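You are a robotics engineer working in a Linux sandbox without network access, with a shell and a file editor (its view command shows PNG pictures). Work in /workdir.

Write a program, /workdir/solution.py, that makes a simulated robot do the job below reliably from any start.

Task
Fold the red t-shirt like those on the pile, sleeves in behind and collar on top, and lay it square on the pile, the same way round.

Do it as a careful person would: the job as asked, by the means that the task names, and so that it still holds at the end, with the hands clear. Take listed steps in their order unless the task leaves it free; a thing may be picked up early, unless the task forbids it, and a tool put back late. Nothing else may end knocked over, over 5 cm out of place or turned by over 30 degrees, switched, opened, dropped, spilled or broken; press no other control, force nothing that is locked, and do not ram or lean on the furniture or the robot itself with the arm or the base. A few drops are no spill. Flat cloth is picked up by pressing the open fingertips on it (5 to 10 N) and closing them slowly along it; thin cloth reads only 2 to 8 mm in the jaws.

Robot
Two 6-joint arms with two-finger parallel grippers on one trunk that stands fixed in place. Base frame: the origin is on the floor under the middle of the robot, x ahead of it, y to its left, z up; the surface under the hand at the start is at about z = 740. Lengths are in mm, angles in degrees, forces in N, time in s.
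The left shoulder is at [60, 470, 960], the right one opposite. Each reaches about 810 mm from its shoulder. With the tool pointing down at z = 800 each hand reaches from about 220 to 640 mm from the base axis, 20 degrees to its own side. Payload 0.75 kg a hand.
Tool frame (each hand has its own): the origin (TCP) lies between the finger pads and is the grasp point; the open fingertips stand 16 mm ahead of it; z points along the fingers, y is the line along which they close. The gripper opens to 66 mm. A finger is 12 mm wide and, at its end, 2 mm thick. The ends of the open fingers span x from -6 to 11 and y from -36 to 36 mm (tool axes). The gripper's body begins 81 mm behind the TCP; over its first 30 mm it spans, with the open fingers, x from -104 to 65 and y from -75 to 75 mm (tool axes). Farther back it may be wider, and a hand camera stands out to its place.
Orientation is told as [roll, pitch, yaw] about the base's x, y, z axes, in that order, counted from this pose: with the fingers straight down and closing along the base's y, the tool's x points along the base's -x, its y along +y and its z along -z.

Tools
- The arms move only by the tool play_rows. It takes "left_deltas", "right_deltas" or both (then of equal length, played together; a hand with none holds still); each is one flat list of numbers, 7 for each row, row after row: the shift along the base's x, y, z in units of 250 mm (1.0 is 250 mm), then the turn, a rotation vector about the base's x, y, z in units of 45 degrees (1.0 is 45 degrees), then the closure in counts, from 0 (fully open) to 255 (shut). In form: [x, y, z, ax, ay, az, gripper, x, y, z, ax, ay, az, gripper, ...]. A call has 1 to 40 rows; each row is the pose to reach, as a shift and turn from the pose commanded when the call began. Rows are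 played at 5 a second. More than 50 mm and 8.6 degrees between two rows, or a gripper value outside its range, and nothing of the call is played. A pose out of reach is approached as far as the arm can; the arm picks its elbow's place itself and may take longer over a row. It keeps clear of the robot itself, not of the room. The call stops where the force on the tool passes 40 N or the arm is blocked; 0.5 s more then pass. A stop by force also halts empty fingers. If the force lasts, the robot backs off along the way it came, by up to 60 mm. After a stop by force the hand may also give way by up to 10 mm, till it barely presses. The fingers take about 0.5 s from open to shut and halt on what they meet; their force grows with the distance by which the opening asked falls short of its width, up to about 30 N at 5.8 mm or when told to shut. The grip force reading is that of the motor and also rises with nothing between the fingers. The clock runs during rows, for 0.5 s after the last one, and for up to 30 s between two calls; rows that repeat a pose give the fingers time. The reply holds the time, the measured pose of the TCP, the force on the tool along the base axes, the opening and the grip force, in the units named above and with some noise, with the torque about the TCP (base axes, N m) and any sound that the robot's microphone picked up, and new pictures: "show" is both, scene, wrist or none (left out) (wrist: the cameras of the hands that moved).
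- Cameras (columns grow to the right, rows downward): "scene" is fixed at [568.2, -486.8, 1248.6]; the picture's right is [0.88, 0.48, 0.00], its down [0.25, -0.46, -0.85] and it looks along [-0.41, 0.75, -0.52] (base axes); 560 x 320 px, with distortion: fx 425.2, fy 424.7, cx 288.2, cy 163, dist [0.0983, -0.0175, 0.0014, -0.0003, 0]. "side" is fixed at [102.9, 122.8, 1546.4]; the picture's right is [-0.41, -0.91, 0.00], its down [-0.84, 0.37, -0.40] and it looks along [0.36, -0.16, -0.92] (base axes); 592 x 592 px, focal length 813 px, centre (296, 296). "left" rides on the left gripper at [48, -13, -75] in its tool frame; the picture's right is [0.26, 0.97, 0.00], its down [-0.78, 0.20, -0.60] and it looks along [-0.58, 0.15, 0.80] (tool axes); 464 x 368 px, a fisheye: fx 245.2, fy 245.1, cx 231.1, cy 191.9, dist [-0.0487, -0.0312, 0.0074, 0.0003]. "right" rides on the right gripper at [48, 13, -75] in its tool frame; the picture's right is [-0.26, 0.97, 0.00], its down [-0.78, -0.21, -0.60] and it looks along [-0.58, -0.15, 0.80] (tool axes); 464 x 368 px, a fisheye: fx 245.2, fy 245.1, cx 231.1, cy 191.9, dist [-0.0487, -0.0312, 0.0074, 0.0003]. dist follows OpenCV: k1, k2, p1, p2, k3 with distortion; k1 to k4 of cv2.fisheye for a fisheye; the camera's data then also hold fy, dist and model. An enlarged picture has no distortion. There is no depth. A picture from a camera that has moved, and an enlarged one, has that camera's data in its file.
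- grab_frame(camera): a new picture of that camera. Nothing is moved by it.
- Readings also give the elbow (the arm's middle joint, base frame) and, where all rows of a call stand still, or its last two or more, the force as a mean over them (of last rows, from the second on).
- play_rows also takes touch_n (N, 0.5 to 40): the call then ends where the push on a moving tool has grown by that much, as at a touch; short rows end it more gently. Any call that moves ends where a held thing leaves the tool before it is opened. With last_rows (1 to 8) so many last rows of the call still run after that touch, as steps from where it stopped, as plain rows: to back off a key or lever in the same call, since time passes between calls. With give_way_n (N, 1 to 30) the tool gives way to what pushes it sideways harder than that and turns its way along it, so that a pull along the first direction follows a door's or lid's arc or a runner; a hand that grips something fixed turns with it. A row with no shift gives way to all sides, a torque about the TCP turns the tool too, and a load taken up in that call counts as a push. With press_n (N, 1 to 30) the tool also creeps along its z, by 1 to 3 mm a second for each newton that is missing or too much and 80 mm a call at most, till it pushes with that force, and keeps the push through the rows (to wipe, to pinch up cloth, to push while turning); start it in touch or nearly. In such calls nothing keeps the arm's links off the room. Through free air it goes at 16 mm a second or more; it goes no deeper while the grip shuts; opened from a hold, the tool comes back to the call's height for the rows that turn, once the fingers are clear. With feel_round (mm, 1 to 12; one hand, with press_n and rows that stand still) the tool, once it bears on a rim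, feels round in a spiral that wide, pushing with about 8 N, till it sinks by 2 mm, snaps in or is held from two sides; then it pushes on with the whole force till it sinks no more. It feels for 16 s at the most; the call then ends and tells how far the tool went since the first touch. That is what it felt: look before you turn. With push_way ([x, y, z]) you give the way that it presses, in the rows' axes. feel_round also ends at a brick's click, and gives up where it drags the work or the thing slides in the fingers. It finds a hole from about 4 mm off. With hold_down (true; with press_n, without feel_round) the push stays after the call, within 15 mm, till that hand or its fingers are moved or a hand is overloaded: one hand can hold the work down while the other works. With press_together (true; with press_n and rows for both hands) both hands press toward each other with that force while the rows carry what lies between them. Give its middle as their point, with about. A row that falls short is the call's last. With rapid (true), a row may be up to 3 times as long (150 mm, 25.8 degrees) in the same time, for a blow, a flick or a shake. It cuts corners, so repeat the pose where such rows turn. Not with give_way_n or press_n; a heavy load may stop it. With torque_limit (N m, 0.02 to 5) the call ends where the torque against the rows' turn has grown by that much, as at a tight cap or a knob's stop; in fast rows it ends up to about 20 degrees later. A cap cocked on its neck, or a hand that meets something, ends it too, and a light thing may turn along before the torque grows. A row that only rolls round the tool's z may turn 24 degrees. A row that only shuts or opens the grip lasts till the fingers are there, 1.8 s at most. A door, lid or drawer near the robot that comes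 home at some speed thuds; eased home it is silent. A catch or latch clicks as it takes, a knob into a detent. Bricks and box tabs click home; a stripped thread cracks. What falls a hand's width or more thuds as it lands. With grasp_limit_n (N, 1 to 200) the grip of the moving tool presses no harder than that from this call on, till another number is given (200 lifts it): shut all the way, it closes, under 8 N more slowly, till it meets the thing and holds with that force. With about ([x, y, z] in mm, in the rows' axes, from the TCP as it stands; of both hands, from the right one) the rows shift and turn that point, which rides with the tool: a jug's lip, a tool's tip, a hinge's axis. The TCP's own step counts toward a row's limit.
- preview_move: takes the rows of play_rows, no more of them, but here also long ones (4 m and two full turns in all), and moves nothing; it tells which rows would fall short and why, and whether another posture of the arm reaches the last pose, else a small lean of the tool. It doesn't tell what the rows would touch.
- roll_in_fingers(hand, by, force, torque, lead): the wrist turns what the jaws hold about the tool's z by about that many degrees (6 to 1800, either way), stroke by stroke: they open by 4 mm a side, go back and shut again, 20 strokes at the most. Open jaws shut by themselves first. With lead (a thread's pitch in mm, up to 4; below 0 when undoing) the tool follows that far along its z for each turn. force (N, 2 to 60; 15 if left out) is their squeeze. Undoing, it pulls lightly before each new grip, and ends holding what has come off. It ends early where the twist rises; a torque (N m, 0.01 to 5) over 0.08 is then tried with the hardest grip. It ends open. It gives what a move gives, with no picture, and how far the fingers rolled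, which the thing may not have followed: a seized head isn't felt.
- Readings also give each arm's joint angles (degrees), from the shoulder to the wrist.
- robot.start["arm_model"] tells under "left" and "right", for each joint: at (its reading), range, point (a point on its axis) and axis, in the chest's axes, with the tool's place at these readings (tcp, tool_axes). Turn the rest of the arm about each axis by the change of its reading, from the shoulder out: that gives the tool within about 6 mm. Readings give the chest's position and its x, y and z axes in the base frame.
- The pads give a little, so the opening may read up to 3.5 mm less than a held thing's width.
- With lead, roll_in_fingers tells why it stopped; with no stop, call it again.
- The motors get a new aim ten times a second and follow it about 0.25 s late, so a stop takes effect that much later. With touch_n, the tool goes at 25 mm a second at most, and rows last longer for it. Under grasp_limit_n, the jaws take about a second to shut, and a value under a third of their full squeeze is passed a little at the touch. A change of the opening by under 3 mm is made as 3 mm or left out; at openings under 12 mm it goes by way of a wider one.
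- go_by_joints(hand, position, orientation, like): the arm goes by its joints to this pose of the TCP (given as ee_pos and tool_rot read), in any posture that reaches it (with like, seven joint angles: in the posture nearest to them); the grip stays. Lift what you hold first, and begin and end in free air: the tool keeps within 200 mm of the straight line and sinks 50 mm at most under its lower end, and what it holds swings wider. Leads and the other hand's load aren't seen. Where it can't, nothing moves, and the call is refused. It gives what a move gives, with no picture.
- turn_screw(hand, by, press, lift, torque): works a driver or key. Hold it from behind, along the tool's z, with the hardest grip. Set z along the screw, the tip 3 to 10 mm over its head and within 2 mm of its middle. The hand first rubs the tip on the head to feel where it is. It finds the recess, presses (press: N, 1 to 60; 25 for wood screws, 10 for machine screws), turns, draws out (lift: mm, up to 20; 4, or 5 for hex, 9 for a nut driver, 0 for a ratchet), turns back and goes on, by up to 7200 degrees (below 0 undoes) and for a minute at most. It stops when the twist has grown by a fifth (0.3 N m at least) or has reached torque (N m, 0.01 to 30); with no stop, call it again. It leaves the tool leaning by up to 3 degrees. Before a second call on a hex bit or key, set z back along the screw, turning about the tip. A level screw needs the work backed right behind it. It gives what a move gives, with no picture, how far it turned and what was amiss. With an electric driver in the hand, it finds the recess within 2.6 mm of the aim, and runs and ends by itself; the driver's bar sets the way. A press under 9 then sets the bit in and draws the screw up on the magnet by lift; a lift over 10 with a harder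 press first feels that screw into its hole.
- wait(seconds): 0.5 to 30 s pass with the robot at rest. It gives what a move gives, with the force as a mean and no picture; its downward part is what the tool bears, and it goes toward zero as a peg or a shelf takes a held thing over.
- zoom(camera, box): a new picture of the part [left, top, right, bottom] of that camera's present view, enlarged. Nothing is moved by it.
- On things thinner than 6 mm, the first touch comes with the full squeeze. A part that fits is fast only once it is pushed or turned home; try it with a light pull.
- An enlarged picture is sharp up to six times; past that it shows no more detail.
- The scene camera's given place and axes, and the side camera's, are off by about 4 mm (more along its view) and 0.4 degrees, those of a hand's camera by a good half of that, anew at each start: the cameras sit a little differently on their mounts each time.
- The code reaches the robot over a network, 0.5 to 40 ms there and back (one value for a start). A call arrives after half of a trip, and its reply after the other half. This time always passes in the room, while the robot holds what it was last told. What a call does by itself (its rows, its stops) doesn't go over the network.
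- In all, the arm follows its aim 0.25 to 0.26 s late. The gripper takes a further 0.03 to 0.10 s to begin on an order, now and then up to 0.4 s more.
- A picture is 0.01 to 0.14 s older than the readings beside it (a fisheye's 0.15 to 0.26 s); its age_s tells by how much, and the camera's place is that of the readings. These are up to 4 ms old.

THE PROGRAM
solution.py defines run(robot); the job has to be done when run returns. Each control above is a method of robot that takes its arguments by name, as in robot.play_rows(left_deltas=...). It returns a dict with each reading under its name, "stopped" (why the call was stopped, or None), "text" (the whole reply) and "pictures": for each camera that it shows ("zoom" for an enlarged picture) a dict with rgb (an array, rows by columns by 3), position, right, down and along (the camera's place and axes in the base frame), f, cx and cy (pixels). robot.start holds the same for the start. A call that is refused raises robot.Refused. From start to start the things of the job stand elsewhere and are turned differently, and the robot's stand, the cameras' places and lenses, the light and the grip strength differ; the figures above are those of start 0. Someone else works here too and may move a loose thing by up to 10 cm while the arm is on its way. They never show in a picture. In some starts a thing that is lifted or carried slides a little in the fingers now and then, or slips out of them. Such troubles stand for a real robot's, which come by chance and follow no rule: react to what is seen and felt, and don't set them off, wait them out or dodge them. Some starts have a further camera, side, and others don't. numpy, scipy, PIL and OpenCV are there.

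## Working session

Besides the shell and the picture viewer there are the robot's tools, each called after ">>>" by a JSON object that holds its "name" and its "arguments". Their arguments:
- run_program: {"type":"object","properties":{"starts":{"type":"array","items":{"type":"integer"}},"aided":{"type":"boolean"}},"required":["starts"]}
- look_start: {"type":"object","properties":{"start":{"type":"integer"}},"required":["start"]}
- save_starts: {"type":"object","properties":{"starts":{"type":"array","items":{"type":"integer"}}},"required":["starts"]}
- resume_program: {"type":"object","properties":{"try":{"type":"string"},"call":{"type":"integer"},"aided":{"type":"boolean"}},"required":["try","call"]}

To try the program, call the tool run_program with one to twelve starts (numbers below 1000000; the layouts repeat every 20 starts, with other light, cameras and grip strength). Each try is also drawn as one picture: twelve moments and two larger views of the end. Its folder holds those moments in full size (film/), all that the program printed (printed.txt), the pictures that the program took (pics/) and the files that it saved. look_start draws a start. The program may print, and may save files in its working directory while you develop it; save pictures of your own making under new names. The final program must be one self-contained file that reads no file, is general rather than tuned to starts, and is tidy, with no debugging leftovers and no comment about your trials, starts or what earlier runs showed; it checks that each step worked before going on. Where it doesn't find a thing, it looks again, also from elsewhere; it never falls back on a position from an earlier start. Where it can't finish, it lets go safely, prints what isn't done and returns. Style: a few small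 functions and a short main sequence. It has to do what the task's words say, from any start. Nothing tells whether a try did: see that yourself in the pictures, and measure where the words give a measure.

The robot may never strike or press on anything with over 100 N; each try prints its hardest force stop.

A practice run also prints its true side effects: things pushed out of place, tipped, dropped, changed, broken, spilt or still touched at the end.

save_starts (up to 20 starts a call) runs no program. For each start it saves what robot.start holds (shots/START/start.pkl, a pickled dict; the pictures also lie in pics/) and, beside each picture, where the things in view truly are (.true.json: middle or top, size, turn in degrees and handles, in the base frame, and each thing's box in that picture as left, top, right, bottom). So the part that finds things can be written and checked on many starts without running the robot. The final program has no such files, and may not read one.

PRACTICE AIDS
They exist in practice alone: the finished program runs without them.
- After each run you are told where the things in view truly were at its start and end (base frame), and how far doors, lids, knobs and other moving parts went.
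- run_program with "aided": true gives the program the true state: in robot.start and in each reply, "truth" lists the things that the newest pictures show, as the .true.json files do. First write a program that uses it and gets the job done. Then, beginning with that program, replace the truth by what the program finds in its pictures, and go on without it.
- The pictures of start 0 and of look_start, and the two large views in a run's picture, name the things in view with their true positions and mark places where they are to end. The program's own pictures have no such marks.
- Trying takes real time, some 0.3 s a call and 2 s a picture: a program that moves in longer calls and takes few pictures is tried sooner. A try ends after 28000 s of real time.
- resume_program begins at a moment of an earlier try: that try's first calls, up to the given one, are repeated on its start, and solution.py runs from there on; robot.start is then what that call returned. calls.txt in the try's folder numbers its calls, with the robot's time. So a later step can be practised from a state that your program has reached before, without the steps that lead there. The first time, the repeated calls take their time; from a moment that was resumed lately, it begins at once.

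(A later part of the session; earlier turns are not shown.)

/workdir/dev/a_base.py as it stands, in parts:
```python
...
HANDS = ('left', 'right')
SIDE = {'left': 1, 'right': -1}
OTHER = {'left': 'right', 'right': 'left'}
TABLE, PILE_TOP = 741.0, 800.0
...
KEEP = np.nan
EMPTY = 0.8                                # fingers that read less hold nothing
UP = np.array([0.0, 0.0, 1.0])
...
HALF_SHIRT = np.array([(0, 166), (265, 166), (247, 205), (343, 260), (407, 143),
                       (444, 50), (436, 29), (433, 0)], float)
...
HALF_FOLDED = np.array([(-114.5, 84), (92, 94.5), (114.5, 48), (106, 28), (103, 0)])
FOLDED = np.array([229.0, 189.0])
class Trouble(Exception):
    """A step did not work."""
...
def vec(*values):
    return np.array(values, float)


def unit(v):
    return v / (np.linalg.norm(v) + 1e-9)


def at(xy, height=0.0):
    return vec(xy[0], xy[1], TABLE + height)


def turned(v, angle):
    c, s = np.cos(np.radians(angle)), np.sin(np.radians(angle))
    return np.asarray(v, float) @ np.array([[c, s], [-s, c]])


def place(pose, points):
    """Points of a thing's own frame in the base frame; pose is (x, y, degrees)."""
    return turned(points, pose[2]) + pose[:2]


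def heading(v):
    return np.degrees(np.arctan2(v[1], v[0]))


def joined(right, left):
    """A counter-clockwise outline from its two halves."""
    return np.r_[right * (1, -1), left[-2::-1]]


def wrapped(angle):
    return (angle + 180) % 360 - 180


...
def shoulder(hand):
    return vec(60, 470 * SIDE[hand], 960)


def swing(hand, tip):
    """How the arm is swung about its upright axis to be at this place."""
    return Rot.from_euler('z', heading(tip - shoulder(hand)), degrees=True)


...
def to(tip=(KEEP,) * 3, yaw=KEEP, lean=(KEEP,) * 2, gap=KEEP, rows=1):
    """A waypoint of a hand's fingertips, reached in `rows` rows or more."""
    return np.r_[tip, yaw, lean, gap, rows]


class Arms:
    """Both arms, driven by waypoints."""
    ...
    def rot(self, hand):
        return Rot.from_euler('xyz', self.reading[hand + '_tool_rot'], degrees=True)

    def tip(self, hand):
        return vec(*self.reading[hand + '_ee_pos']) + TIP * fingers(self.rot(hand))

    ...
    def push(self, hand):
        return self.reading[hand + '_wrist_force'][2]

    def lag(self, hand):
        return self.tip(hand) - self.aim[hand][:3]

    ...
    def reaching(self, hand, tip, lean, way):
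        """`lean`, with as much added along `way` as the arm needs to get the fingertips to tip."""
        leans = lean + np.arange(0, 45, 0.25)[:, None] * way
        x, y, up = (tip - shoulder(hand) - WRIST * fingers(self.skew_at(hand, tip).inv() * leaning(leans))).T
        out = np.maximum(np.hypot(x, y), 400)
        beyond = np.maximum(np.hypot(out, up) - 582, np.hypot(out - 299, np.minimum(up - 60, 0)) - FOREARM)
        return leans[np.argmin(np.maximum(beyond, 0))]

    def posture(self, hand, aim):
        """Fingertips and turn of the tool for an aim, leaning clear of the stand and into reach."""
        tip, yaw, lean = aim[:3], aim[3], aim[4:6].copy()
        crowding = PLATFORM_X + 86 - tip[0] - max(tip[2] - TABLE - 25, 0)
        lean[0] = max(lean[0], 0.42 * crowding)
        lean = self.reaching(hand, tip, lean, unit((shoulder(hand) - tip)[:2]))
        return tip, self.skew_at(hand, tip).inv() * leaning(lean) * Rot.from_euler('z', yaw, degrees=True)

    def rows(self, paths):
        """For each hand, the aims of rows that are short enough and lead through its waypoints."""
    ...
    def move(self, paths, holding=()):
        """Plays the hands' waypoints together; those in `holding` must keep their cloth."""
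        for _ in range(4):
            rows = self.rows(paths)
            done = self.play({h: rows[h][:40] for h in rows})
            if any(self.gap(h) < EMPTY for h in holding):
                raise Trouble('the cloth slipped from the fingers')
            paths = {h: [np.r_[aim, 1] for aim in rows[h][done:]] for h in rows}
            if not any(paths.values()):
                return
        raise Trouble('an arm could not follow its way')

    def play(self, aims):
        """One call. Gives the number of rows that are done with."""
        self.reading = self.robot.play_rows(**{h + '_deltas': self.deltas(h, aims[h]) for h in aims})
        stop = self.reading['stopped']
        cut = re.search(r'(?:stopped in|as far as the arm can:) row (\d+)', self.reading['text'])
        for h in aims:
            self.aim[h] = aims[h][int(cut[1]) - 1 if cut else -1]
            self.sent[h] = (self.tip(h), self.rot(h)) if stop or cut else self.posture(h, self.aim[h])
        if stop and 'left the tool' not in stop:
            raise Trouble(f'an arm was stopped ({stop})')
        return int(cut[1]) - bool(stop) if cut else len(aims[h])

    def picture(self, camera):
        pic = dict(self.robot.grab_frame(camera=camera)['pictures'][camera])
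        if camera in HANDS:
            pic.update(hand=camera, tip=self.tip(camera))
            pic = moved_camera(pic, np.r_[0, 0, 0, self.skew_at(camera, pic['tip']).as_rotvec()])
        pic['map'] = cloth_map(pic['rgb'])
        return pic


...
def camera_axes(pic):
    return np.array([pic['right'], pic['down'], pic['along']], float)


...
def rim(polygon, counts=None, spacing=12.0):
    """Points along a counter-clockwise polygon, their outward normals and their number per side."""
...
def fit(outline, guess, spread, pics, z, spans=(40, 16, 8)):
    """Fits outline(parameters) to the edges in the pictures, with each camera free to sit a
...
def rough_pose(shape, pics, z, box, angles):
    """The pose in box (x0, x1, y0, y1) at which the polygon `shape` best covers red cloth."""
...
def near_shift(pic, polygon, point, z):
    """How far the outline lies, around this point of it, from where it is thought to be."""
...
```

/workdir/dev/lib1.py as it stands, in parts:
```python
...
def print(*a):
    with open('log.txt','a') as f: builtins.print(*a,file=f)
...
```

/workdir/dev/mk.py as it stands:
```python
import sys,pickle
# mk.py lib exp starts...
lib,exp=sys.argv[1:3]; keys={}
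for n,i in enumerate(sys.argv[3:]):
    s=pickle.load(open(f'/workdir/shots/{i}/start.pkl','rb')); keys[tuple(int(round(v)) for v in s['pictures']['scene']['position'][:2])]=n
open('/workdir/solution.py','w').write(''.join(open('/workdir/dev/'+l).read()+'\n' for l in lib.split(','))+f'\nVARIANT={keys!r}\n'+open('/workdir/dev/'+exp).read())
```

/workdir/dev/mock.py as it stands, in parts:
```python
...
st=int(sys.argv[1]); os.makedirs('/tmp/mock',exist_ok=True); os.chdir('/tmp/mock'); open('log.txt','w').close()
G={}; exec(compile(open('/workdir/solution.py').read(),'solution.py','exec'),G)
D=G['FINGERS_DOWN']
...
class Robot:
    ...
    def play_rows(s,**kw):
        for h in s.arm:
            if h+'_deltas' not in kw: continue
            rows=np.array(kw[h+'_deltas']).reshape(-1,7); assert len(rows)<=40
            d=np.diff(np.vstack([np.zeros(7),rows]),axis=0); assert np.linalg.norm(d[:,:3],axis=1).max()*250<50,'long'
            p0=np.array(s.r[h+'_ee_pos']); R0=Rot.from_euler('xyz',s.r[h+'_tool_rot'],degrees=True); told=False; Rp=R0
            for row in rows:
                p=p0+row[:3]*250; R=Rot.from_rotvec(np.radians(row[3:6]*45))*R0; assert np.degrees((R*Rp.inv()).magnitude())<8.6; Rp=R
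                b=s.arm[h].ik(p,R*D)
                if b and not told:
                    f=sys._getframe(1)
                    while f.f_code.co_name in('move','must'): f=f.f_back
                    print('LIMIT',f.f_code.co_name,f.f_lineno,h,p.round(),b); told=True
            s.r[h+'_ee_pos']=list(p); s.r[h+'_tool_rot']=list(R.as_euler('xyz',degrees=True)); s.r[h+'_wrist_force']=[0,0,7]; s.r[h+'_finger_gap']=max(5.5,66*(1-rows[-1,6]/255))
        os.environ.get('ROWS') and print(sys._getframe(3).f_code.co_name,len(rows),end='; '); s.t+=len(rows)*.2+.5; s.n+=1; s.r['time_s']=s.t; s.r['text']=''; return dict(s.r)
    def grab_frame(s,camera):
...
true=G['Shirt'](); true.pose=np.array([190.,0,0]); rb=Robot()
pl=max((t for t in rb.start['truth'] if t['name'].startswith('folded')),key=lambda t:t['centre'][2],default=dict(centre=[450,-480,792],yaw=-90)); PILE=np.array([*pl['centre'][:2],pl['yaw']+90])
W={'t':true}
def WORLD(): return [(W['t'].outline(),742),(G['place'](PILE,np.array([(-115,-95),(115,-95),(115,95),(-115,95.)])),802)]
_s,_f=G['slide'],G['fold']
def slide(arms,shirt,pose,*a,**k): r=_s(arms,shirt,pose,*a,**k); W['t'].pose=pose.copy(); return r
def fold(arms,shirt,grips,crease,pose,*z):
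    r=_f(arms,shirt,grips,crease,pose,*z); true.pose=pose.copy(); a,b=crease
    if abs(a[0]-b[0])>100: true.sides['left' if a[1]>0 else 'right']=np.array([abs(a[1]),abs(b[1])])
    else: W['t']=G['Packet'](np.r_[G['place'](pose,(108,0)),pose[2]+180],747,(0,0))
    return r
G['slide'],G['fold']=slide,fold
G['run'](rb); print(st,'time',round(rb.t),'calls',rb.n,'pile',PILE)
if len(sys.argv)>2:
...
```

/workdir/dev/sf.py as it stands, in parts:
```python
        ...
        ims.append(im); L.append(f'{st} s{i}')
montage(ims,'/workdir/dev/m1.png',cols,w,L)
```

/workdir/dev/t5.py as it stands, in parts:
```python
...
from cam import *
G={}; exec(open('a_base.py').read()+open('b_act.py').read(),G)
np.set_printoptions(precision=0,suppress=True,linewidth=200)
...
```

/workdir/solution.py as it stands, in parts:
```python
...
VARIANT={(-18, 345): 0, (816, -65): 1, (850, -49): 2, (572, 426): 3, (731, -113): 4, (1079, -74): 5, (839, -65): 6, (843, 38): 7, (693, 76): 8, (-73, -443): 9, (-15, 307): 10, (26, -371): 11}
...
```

```bash
cd /workdir/dev; python3 - <<'E'
p='a_base.py'; s=open(p).read()
s=s.replace("for _ in range(4):\n            rows = self.rows(paths)","for _ in range(8):\n            rows = self.rows(paths)")
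s=s.replace("EMPTY = 0.8 ","EMPTY = 0.6 ")
old=s[s.index("        stop = self.reading['stopped']"):s.index("    def picture(self, camera):")]
new='''        stop, text = self.reading['stopped'], self.reading['text']
        cut = re.search(r'(?:stopped in|as far as the arm can:) row (\\d+)', text)
        for h in aims:
            self.aim[h] = aims[h][:int(cut[1]) if cut else None][-1]
            self.sent[h] = (self.tip(h), self.rot(h)) if stop or cut else self.posture(h, self.aim[h])
        if stop and 'left the tool' not in text:
            raise Trouble(f'an arm was stopped ({stop})')
        return int(cut[1]) - bool(stop) if cut else len(aims[h])

'''
s=s.replace(old,new); open(p,'w').write(s)
E
cat > b_act.py <<'E'


# ---------------------------------------------------------------- the things

def folded_corner(across):
    """Where a side's crease meets the shoulder, which the fold draws down a little."""
    return vec(np.interp(across, HALF_SHIRT[5:2:-1, 1], HALF_SHIRT[5:2:-1, 0]) - 9, across)


class Shirt:
    """The shirt's pose and, for each folded side, its half width at the hem and at the shoulder."""

    def __init__(self):
        self.pose = vec(200, 0, 0)
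        self.sides = {}

    @property
    def z(self):
        return TABLE + 1 + 1.5 * len(self.sides)

    def shape(self, sides=None):
        halves = {h: HALF_SHIRT for h in HANDS}
        for h, (near, far) in (sides or self.sides).items():
            halves[h] = np.array([(0, near), folded_corner(far), *HALF_SHIRT[5:]])
        return joined(halves['right'], halves['left'])

    def outline(self):
        return place(self.pose, self.shape())

    def locate(self, pics):
        def sides(values):
            return dict(zip(self.sides, values[3:].reshape(-1, 2)))

        pose = rough_pose(self.shape(), pics, self.z, (280, 620, -220, 220), self.pose[2] + np.arange(-40, 41, 5))
        values, views, seen = fit(lambda v: place(v, self.shape(sides(v))),
                                  np.concatenate([pose, *self.sides.values()]),
                                  np.r_[25, 25, 5, [20, 20] * len(self.sides)], pics, self.z)
        self.pose, self.sides = values[:3], sides(values)
        return views, seen


class Packet:
    """A folded shirt: the pose of its middle, heading for the collar, its size and its height."""

    def __init__(self, pose, z, leeway):
        self.pose, self.size, self.z, self.leeway = pose, vec(*FOLDED, 0), z, leeway

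    @staticmethod
    def shape(size):
        half = HALF_FOLDED * size[:2] / FOLDED
        half[0, 1] += size[2]
        return joined(half, half)

    def outline(self):
        return place(self.pose, self.shape(self.size))

    def locate(self, pics):
        (x, y, angle), (far, turn) = self.pose, self.leeway
        pose = rough_pose(self.shape(self.size), pics, self.z, (x - far, x + far, y - far, y + far),
                          angle + np.arange(-turn, turn + 1, 5))
        values, views, seen = fit(lambda v: place(v, self.shape(v[3:])), np.r_[pose, self.size],
                                  vec(25, 25, 5, 15, 15, 8), pics, self.z, (24, 12, 8))
        self.pose, self.size = values[:3], values[3:]
        return views, seen


def survey(arms, thing):
    """Finds the thing on the table. The open shirt also shows how each tool is truly turned."""
    pics = []
    for x, y, z, lean in ((300, 200, 1010, 0), (400, 250, 1030, 10)):
        arms.move({h: [to((x, y * SIDE[h], z), 0, (lean, 0), 66), to(rows=2)] for h in HANDS})
        pics = [arms.picture(c) for c in (*HANDS, *arms.fixed_cameras)] + pics[:2]
        views, seen = thing.locate(pics)
        if seen > 0.55:
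            break
    else:
        raise Trouble('the shirt is not seen as it should lie')
    if isinstance(thing, Shirt):
        for pic, view in zip(pics[:2], views):
            frame = swing(pic['hand'], pic['tip'])
            change = Rot.from_matrix(camera_axes(view).T @ camera_axes(pic))
            arms.skew[pic['hand']] = frame.inv() * change * frame * arms.skew[pic['hand']]


def look_down(arms, xy, height=260, yaw=0, lean=22):
    arms.move({'right': [to(at(xy + vec(3 * lean, 0), height), yaw, (lean, 0), 66), to(rows=2)]})
    return arms.picture('right')


def find_pile(arms):
    """Looks for the pile beside the shirt, then measures it from close by."""
    for spot in (vec(400, -430), vec(330, -580), vec(480, -330)):
        pile = Packet(vec(*spot, 0), PILE_TOP - 11, (170, 45))
        pics = [look_down(arms, spot)]
        if pile.locate(pics)[1] > 0.4 and pile.pose[1] < -230:
            pics += [look_down(arms, place(pile.pose, near), height, pile.pose[2], 0)
                     for near, height in (((-60, -60), 110), ((0, 0), 180))]
            pile.leeway = (40, 10)
            if pile.locate(pics)[1] > 0.7:
                return pile
    raise Trouble('the pile is not found')


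# ---------------------------------------------------------------- handling cloth

@dataclass
class Grip:
    """How a hand pinches a rim. Places and angles are the cloth's own."""
    edge: np.ndarray
    inward: np.ndarray
    yaw: float
    gap: float = 38          # opening of the fingers
    bite: float = 24         # how far inside the rim the inner finger lands
    tilt: float = 4          # lean that sets the outer finger lower
    stay: float = 0          # 0: the fingers close on their middle, 1: on the inner one
    thickness: float = 1     # what a good hold reads at least

    def held(self):
        return self.edge + self.inward * self.bite


@dataclass
class Flight:
    """How a hand lays what it holds over a crease."""
    arc: float               # height, as a share of the distance to the crease
    landing: float           # height at which it lets go
    beyond: float = 0
    roundness: float = 1.5
    twist: float = 1
    lean: tuple = (0, 0)
    wide: float = 0
    keep: float = 1
    sweep: float = 25


def slide(arms, thing, pose, spots, taut=2, depth=3):
    """Presses shut fingertips on the spots (hand: place on the thing, yaw) and slides it to pose."""
    middle = np.mean([spot for spot, _ in spots.values()], axis=0)
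    start, end = place(thing.pose, middle), place(pose, middle)
    end = end + 9 * unit(end - start)
    turn = pose[2] - thing.pose[2]

    def waypoint(h, t, height, rows=1):
        spot, yaw = spots[h]
        spot = spot - middle + unit(spot - middle) * taut * min(1, 6 * t)
        return to(at(start + (end - start) * t + turned(spot, thing.pose[2] + turn * t), height), yaw + turn * t, (0, 0), 0, rows)

    steps = np.linspace(0, 1, int(max(np.linalg.norm(end - start) / 16, abs(turn) / 5, 2)) + 1)
    arms.move({h: [waypoint(h, 0, 110), waypoint(h, 0, 20, 3), waypoint(h, 0, -depth, 2), to()]
               + [waypoint(h, t, -depth) for t in steps[1:]] + [to(), waypoint(h, 1, 110, 3)] for h in spots})
    thing.pose = pose
    survey(arms, thing)


def bear_down(arms, hands, force=6):
    """Lowers those of the hands that don't yet press with this force."""
    for _ in range(2):
        light = [h for h in hands if arms.push(h) < force]
        if light:
            arms.move({h: [to(arms.aim[h][:3] - UP * min(force + 3 - arms.push(h), 8), rows=2)] for h in light})


def pinch_once(arms, thing, grips, hover):
    """Looks closely at each rim, presses on it and closes. Gives how far it lay from where thought."""
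    edge, inward, half, mid, lean, shifts = {}, {}, {}, {}, {}, {}
    for h, g in grips.items():
        edge[h], inward[h] = place(thing.pose, g.edge), turned(g.inward, thing.pose[2])
        half[h] = turned((g.gap / 2, 0), g.tilt)
        mid[h] = at(edge[h] + inward[h] * (g.bite - half[h][0]), half[h][1])
        along = turned(inward[h], 90)
        along *= np.sign(along @ (shoulder(h) - mid[h])[:2])
        lean[h] = arms.reaching(h, mid[h] - np.r_[along * 6, 12], -inward[h] * g.tilt, along)
    arms.move({h: [to(mid[h] + UP * hover, g.yaw + thing.pose[2], lean[h], g.gap), to(mid[h] + UP * (thing.z - TABLE + 35), rows=2), to(rows=2)]
               for h, g in grips.items()})
    for h in grips:
        shifts[h] = near_shift(arms.picture(h), thing.outline(), edge[h], thing.z)
        if shifts[h] is None:
            raise Trouble('the rim is not where it was seen')
        mid[h] += np.r_[shifts[h], 0]
    for heights in ((32, 16), (-7,)):
        arms.move({h: [to(mid[h] - arms.lag(h) * (1, 1, 0) + UP * z, rows=2) for z in heights] for h in grips})
    bear_down(arms, grips)
    shut = {h: vec(*(inward[h] * half[h][0] * g.stay), -0.8 * half[h][1]) for h, g in grips.items()}
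    arms.move({h: [to(arms.aim[h][:3] + shut[h], gap=0, rows=5), to()] for h in grips})
    arms.move({h: [to(at(mid[h] + shut[h], 10), rows=2)] for h in grips})
    return shifts


def pinch(arms, thing, grips):
    """Pinches till each hand holds its rim, with a deeper bite after a miss."""
    shifts, todo = {}, grips
    for hover, tilt in ((110, 3), (60, -6), (60, 0)):
        shifts.update(pinch_once(arms, thing, todo, hover))
        todo = {h: g for h, g in todo.items() if arms.gap(h) < (g.thickness if tilt else 1)}
        if not todo:
            return shifts
        for h, g in todo.items():
            if arms.gap(h) > EMPTY:
                let_go(arms, {h: -25 * turned(g.inward, thing.pose[2])}, 40)
            g.gap, g.bite, g.tilt = min(g.gap + 6, 66), g.bite + 4, g.tilt + tilt
    raise Trouble('the cloth could not be pinched')


def let_go(arms, sweeps, rise=100):
    """Opens, sweeps the pinched rim flat and rises."""
    tips = {h: arms.aim[h][:3] + np.r_[sweep, 8] for h, sweep in sweeps.items()}
    arms.move({h: [to(gap=min(arms.gap(h) + 20, 66)), to(tip, rows=3), to(tip + UP * rise, lean=(0, 0), rows=3)] for h, tip in tips.items()})


def mirrored(vector, way):
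    return vector - 2 * way * (vector @ way)


def fold(arms, shirt, grips, flights, crease, pose, steps=14, carry=14):
    """Pinches two places of the rim, draws the shirt to pose and lays them over the crease (a point and the way across)."""
    shifts = pinch(arms, shirt, grips)
    way = turned(crease[1], pose[2])
    pull, over, sweeps = {}, {}, {}
    for h, g in grips.items():
        f, inward = flights[h], turned(g.inward, pose[2])
        radius = (crease[0] - g.held()) @ crease[1]
        a = place(pose, g.held() + (0, f.wide * SIDE[h]))
        a, b = a + shifts[h], a + way * (2 * radius + f.beyond) + shifts[h] * f.keep
        yaw, twist = g.yaw + pose[2], 2 * f.twist * wrapped(heading(way) - heading(inward))
        pull[h] = [to(at(a, carry), yaw, (0, 0), rows=max(np.linalg.norm(at(a) - arms.aim[h][:3]) / 20, 2))]
        over[h] = [to(at(a + (b - a) * t, radius * f.arc * (1 - abs(2 * t - 1) ** f.roundness) + carry + (f.landing - carry) * t),
                      yaw + twist * t, vec(*f.lean) * t) for t in np.linspace(0, 1, steps + 1)[1:]]
        sweeps[h] = -f.sweep * mirrored(inward, way)
    shirt.pose = pose
    arms.move(pull, holding=grips)
    arms.move(over, holding=grips)
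    let_go(arms, sweeps)


def fold_side(arms, shirt, hand):
    """Folds that hand's side of the shirt, with its sleeve, onto the back."""
    s, other = SIDE[hand], OTHER[hand]
    spots = {other: (vec(320, -10), 0), hand: (vec(70, -8), 0)} if shirt.sides else {other: (vec(325, 170), 0), hand: (vec(70, 75), 0)}
    slide(arms, shirt, vec(229, -P['gy'] * s, 0) if shirt.sides else vec(228, 100, 0), spots)
    cuff = HALF_SHIRT[2:4] * (1, s)
    along = unit(cuff[1] - cuff[0])
    grips = {hand: Grip(cuff[0] + P['s'] * (cuff[1] - cuff[0]), turned(along, -90 * s), heading(along)),
             other: Grip(vec(26, s * HALF_SHIRT[0, 1]), vec(0, -s), 0)}
    flights = {hand: Flight(P['arc1'], P['land1'] + 5 * len(shirt.sides), beyond=P['b1']),
               other: Flight(P['arc2'], P['land2'], beyond=P['b2'], lean=(0, -s * P['follow']), sweep=P['sweep2'])}
    fold(arms, shirt, grips, flights, (vec(0, s * P['w']), vec(0, -s)), vec(203, 0, 0))
    shirt.sides[hand] = vec(P['w'], P['w'])
    survey(arms, shirt)


def fold_collar(arms, shirt):
    """Lays the shoulders onto the hem, along the strip's own middle line."""
    (hem_offset, top_offset) = (shirt.sides['left'] - shirt.sides['right']) / 2
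    axis = unit(vec(420, top_offset - hem_offset))
    pose = vec(*place(shirt.pose, axis * (P['kx'] - shirt.pose[0])), shirt.pose[2])
    grips, flights = {}, {}
    for h, s in SIDE.items():
        slant = s * P['ka'] - shirt.pose[2]
        grips[h] = Grip(folded_corner(shirt.sides[h][1]) * (1, s), turned((-1, 0), slant), 90 * s + slant,
                        gap=P['kgap'], bite=P['kbite'], tilt=P['ktilt'], stay=P['kstay'])
        flights[h] = Flight(P['karc'], P['kland'], beyond=P['kb'], roundness=P['kpow'], twist=P['ktwist'], lean=(P['kfollow'], s * P['kout']),
                            wide=P['kwide'], keep=P['kkeep'], sweep=P['ksweep'])
    fold(arms, shirt, grips, flights, (vec(0, hem_offset) + 216 * axis, -axis), pose, 22, 18)
    packet = Packet(vec(*place(pose, (108, hem_offset)), pose[2] + 180), TABLE + 12, (70, 25))
    survey(arms, packet)
    return packet


def turn_round(arms, packet, pose):
    """Turns the packet to pose, pressing on opposite corners."""
    halfway = (packet.pose[2] + pose[2]) / 2
    corners = np.array([(-1, -1), (1, -1), (1, 1), (-1, 1)]) * (packet.size[:2] / 2 - (35, 30)) - (6, 0)
    corner = min(corners, key=lambda c: abs(wrapped(heading(c) + halfway - 85)))
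    yaw = wrapped(heading(corner) + packet.pose[2] - 90)
    slide(arms, packet, pose, {'left': (corner, yaw), 'right': (-corner - (12, 0), yaw)}, taut=3, depth=0)


def trail(start, end, held):
    """Waypoints that tow a packet by its point `held` from pose start up onto the pile at pose end."""
    ahead, top, run = unit(held), P['H'], P['fall']
    back = np.interp(top, (120, 260), (158, 250))
    wheel = held - ahead * back
    a, b = place(start, wheel), place(end, wheel + ahead * (P['cb'] - run))
    bend = P['bend'] * np.linalg.norm(b - a) / np.cos(np.radians(end[2] - start[2]) / 4) ** 2
    curve = CubicHermiteSpline((0, 1), (a, b), (turned(ahead, start[2]) * bend, turned(ahead, end[2]) * bend))
    t = np.linspace(0, 1, P['count'])
    turns = np.degrees(np.unwrap(np.radians([heading(v) for v in curve(t, 1)])))
    heights = np.interp(t, (0, P['rise']), (10, top))
    levers = back * np.sqrt(1 - (np.minimum(heights, 260) / 265) ** 2)
    angles = start[2] + turns - turns[0]
    tips = [at(p + turned(ahead, angle) * lever, z) for p, angle, lever, z in zip(curve(t), angles, levers, heights)]
    goal = place(end, held + ahead * P['cb'])
    tips += list(np.linspace(tips[-1], vec(*goal, PILE_TOP + P['cland']), 10)[1:])
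    return tips, np.r_[angles, [end[2]] * 9]


def tow(arms, packet, pile):
    """Takes the packet by a corner of its crease and draws it up onto the pile."""
    grip = Grip(packet.shape(packet.size)[0], unit(vec(1, 1)), -45, gap=P['cgap'], bite=P['cbite'], tilt=P['ctilt'], stay=P['cstay'], thickness=4)
    pinch(arms, packet, {'right': grip})
    tips, angles = trail(packet.pose, pile.pose, grip.held())
    points = [to(tip, grip.yaw + angle, (0, 0)) for tip, angle in zip(tips, angles)][1:]
    n = P['count']
    arms.move({'left': [to((330, 120, 1020), -90, (0, 15), 66)]})
    cuts = [0, int(n * .45), int(n * .75), n - 1, n + 3, len(points)]
    for k, (i, j) in enumerate(zip(cuts, cuts[1:])):
        paths = {'right': points[i:j]}
        if k == 1:
            paths['left'] = [to((330, 120 - 140 * u, 1020), -90, (0, 15 + 15 * u)) for u in np.linspace(0, 1, j - i)]
        arms.move(paths, holding=['right'])
        snap(arms, 'left')
        truth(arms, 'both')
    let_go(arms, {'right': -32 * turned(grip.inward, pile.pose[2])})
    look_down(arms, pile.pose[:2])
    snap(arms, 'left')
    truth(arms, 'both')
E
cat > c_dev.py <<'E'

import time, builtins, traceback, sys
np.set_printoptions(precision=1, suppress=True, linewidth=220)
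def note(*a):
    with open('log.txt','a') as f: builtins.print(*a,file=f)
def snap(arms,*cams):
    for c in cams:
        if c in HANDS or c in arms.fixed_cameras: arms.picture(c)
T0=time.time(); TR={}
def truth(arms,which):
    if which!='folded' and 'red' in TR: t=TR['red']; note('TRUE red',{k:t[k] for k in t if k not in('name','box')})
    if which!='red' and 'top' in TR: t=TR['top']; note('TRUE top',t['centre'],t['yaw']+90,t['tilt'])
_picture=Arms.picture
def picture(s,camera):
    g=s.robot.grab_frame
    class R:
        def grab_frame(_,camera):
            r=g(camera=camera)
            for t in r.get('truth') or []:
                if t['name'].startswith('red'): TR['red']=t
                if t['name'].startswith('folded') and t['centre'][2]>783: TR['top']=t
            return r
    real=s.robot; s.robot=R()
    try: return _picture(s,camera)
    finally: s.robot=real
Arms.picture=picture
_play=Arms.play
def play(s,aims):
    try: return _play(s,aims)
    finally:
        l=s.reading; fr=sys._getframe(2)
        for h in aims: note(f"  {fr.f_code.co_name}:{fr.f_lineno} t={l['time_s']:.1f}/{time.time()-T0:.0f} {h[0]} aim={s.aim[h][:6]} lag={s.lag(h)} F={l[h+'_wrist_force']} gap={s.gap(h)}")
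        x=[x for x in l['text'].split('\n') if x and not x.startswith(('left_','right_','time_s','chest','left joints','right joints'))]
        if x: note('   >>',l['stopped'],x)
Arms.play=play
def _logged(cls):
    loc=cls.locate
    def locate(s,pics):
        v,seen=loc(s,pics); note('survey' if s.z<770 else 'pile',s.pose,getattr(s,'sides',None),getattr(s,'size',None),'seen',round(seen,2)); truth(None,'red' if s.z<770 else 'folded'); return v,seen
    cls.locate=locate
_logged(Shirt); _logged(Packet)
_po=pinch_once
def pinch_once(arms,thing,grips,hover):
    r=_po(arms,thing,grips,hover)
    for h in grips: note('pinch',h,arms.gap(h),'shift',r[h],'lean',arms.aim[h][4:6],'skew',np.degrees(arms.skew[h].as_rotvec()))
    return r
def variant(robot): return VARIANT.get(tuple(int(round(v)) for v in robot.start['pictures']['scene']['position'][:2]),0)
P={}
E
cat > e11.py <<'E'
BASE=dict(s=0.4,gy=112,arc1=0.65,arc2=0.8,b1=-4,b2=-2,follow=25,land1=19,land2=16,sweep2=24,w=85,
  ka=33,kgap=50,kbite=36,ktilt=8,kstay=0.7,karc=0.95,kpow=1.5,kland=32,kb=14,ksweep=24,kwide=4,ktwist=0.6,kx=245,kkeep=0.5,kout=15,kfollow=0,
  cgap=58,cbite=44,ctilt=12,cstay=0.3,cland=14,cb=15,H=180,fall=70,bend=1,rise=0.4,count=36,psi=85)
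VAR=[dict(H=150),
 dict(H=180,karc=0.85,kpow=1.3),
 dict(H=210,karc=1.05),
 dict(H=240,kpow=2),
 dict(H=270,ktwist=1),
 dict(H=150,kland=44,psi=95,follow=40),
 dict(H=180,kfollow=20,s=0.3),
 dict(H=210,kb=4,s=0.3,follow=10),
 dict(H=240,karc=0.85,kpow=2,ktwist=0.4),
 dict(H=180,karc=1.05,kpow=2,kb=24,psi=70),
 dict(H=210,kland=24,psi=70,follow=40),
 dict(H=270,kstay=0.3,kwide=8,psi=70)]
def run(robot):
    P.update(BASE); P.update(VAR[variant(robot)]); note(VAR[variant(robot)])
    arms,shirt=Arms(robot),Shirt()
    try:
        survey(arms,shirt)
        fold_side(arms,shirt,'right')
        fold_side(arms,shirt,'left')
        packet=fold_collar(arms,shirt)
        turn_round(arms,packet,vec(420,-30,P['psi']-3))
        pile=find_pile(arms)
        tow(arms,packet,pile)
    except Trouble as e: note('ABORT',e); print('ABORT',e)
    except Exception: note(traceback.format_exc()); print('CRASH')
E
python3 - <<'E'
s=open('mock.py').read()
old=s[s.index("_s,_f=G['slide']"):s.index("G['run'](rb)")]
new='''_v,_f=G['survey'],G['fold']
def survey(arms,thing):
    if sys._getframe(1).f_code.co_name=='slide': W['t'].pose=thing.pose.copy()
    return _v(arms,thing)
def fold(arms,shirt,grips,flights,crease,pose,*z):
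    r=_f(arms,shirt,grips,flights,crease,pose,*z); true.pose=pose.copy(); a,b=crease
    if abs(b[1])>.5: true.sides['left' if a[1]>0 else 'right']=np.array([abs(a[1]),abs(a[1])])
    else: W['t']=G['Packet'](np.r_[G['place'](pose,(108,0)),pose[2]+180],747,(0,0))
    return r
G['survey'],G['fold']=survey,fold
'''
s=s.replace(old,new).replace("in('move','must')","in('move','must','play')").replace("s.r['text']=''","s.r['text']=''; s.r['stopped']=None").replace("default=dict(centre=[450,-480,792],yaw=-90)","default=dict(centre=[456,-419,792],yaw=-113)").replace("(W['t'].outline(),742)","(W['t'].outline(),W['t'].z)").replace("pose[2]+180],747","pose[2]+180],753")
open('mock.py','w').write(s)
E
cd /workdir; python3 dev/mk.py a_base.py,b_act.py,c_dev.py e11.py 4 10 12 14 17 7 15 79 3 8 2 31; cd dev; for s in 4 10 12 14 17 7 15 79 3 8 2 31; do python3 mock.py $s 2>&1 | tail -5; grep -h -A12 "Trace\|ABORT" /tmp/mock/log.txt; done
```

```text
4 time 119 calls 95 pile [ 390. -422.  -27.]
10 time 119 calls 95 pile [ 383. -409.  -30.]
12 time 120 calls 95 pile [ 456 -419  -23]
14 time 119 calls 95 pile [ 442. -400.  -24.]
17 time 119 calls 95 pile [ 462. -462.  -17.]
7 time 119 calls 95 pile [ 404. -438.  -18.]
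15 time 118 calls 95 pile [ 449. -423.   -5.]
79 time 118 calls 95 pile [ 374. -435.  -18.]
3 time 118 calls 95 pile [ 430. -405.    3.]
8 time 118 calls 95 pile [ 355. -356.   -8.]
2 time 118 calls 95 pile [ 305. -353.    1.]
31 time 117 calls 95 pile [ 404. -440.   27.]
```

```bash
cd /workdir/dev; cat > pt.py <<'E'
import numpy as np,cv2,os
os.chdir('/tmp/mock')
G={}; exec(open('/workdir/solution.py').read(),G); P=G['P']; place=G['place']; vec=G['vec']
piles=[(390,-422,-27),(383,-409,-30),(456,-419,-23),(442,-400,-24),(462,-462,-17),(404,-438,-18),(449,-423,-5),(374,-435,-18),(430,-405,3),(355,-356,-8),(305,-353,1),(404,-440,27)]
ims=[]
R=np.array([(-110,-95),(110,-95),(110,95),(-110,95.)])
class A(G['Arms']):
    def __init__(s): s.skew={h:G['Rot'].identity() for h in ('left','right')}
for pl,v in zip(piles,G['VAR']):
    P.update(G['BASE']); P.update(v); held=vec(-79,-62); st=vec(420,-30,P['psi']); pl=vec(*pl)
    tips,ang=G['trail'](st,pl,held); im=np.full((330,400,3),255,np.uint8); f=lambda p:np.int32(np.c_[(150-np.atleast_2d(p)[:,1])/2,(820-np.atleast_2d(p)[:,0])/2])
    cv2.polylines(im,[f(place(pl,R))],True,(0,0,255),2); cv2.polylines(im,[f(place(st,R))],True,(0,160,0),1)
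    mx=0
    for t,a in zip(tips,ang):
        z=t[2]-741; l=np.sqrt(max(265**2-min(z,260)**2,0)); tail=t[:2]-G['turned'](G['unit'](held),a)*l
        cv2.line(im,tuple(f(t[:2])[0].tolist()),tuple(f(tail)[0].tolist()),(200,200,200)); cv2.circle(im,tuple(f(t[:2])[0].tolist()),2,(int(z*.9),0,0),-1)
        mx=max(mx,np.linalg.norm(A().reaching('right',t,vec(0,0),G['unit']((G['shoulder']('right')-t)[:2]))))
    cv2.putText(im,f"H{P['H']} lean {mx:.0f}",(5,15),0,.5,(0,0,0)); ims.append(im)
cv2.imwrite('/workdir/dev/m1.png',np.vstack([np.hstack(ims[i:i+4]) for i in (0,4,8)]))
E
python3 pt.py
```

```text
(no output)
```

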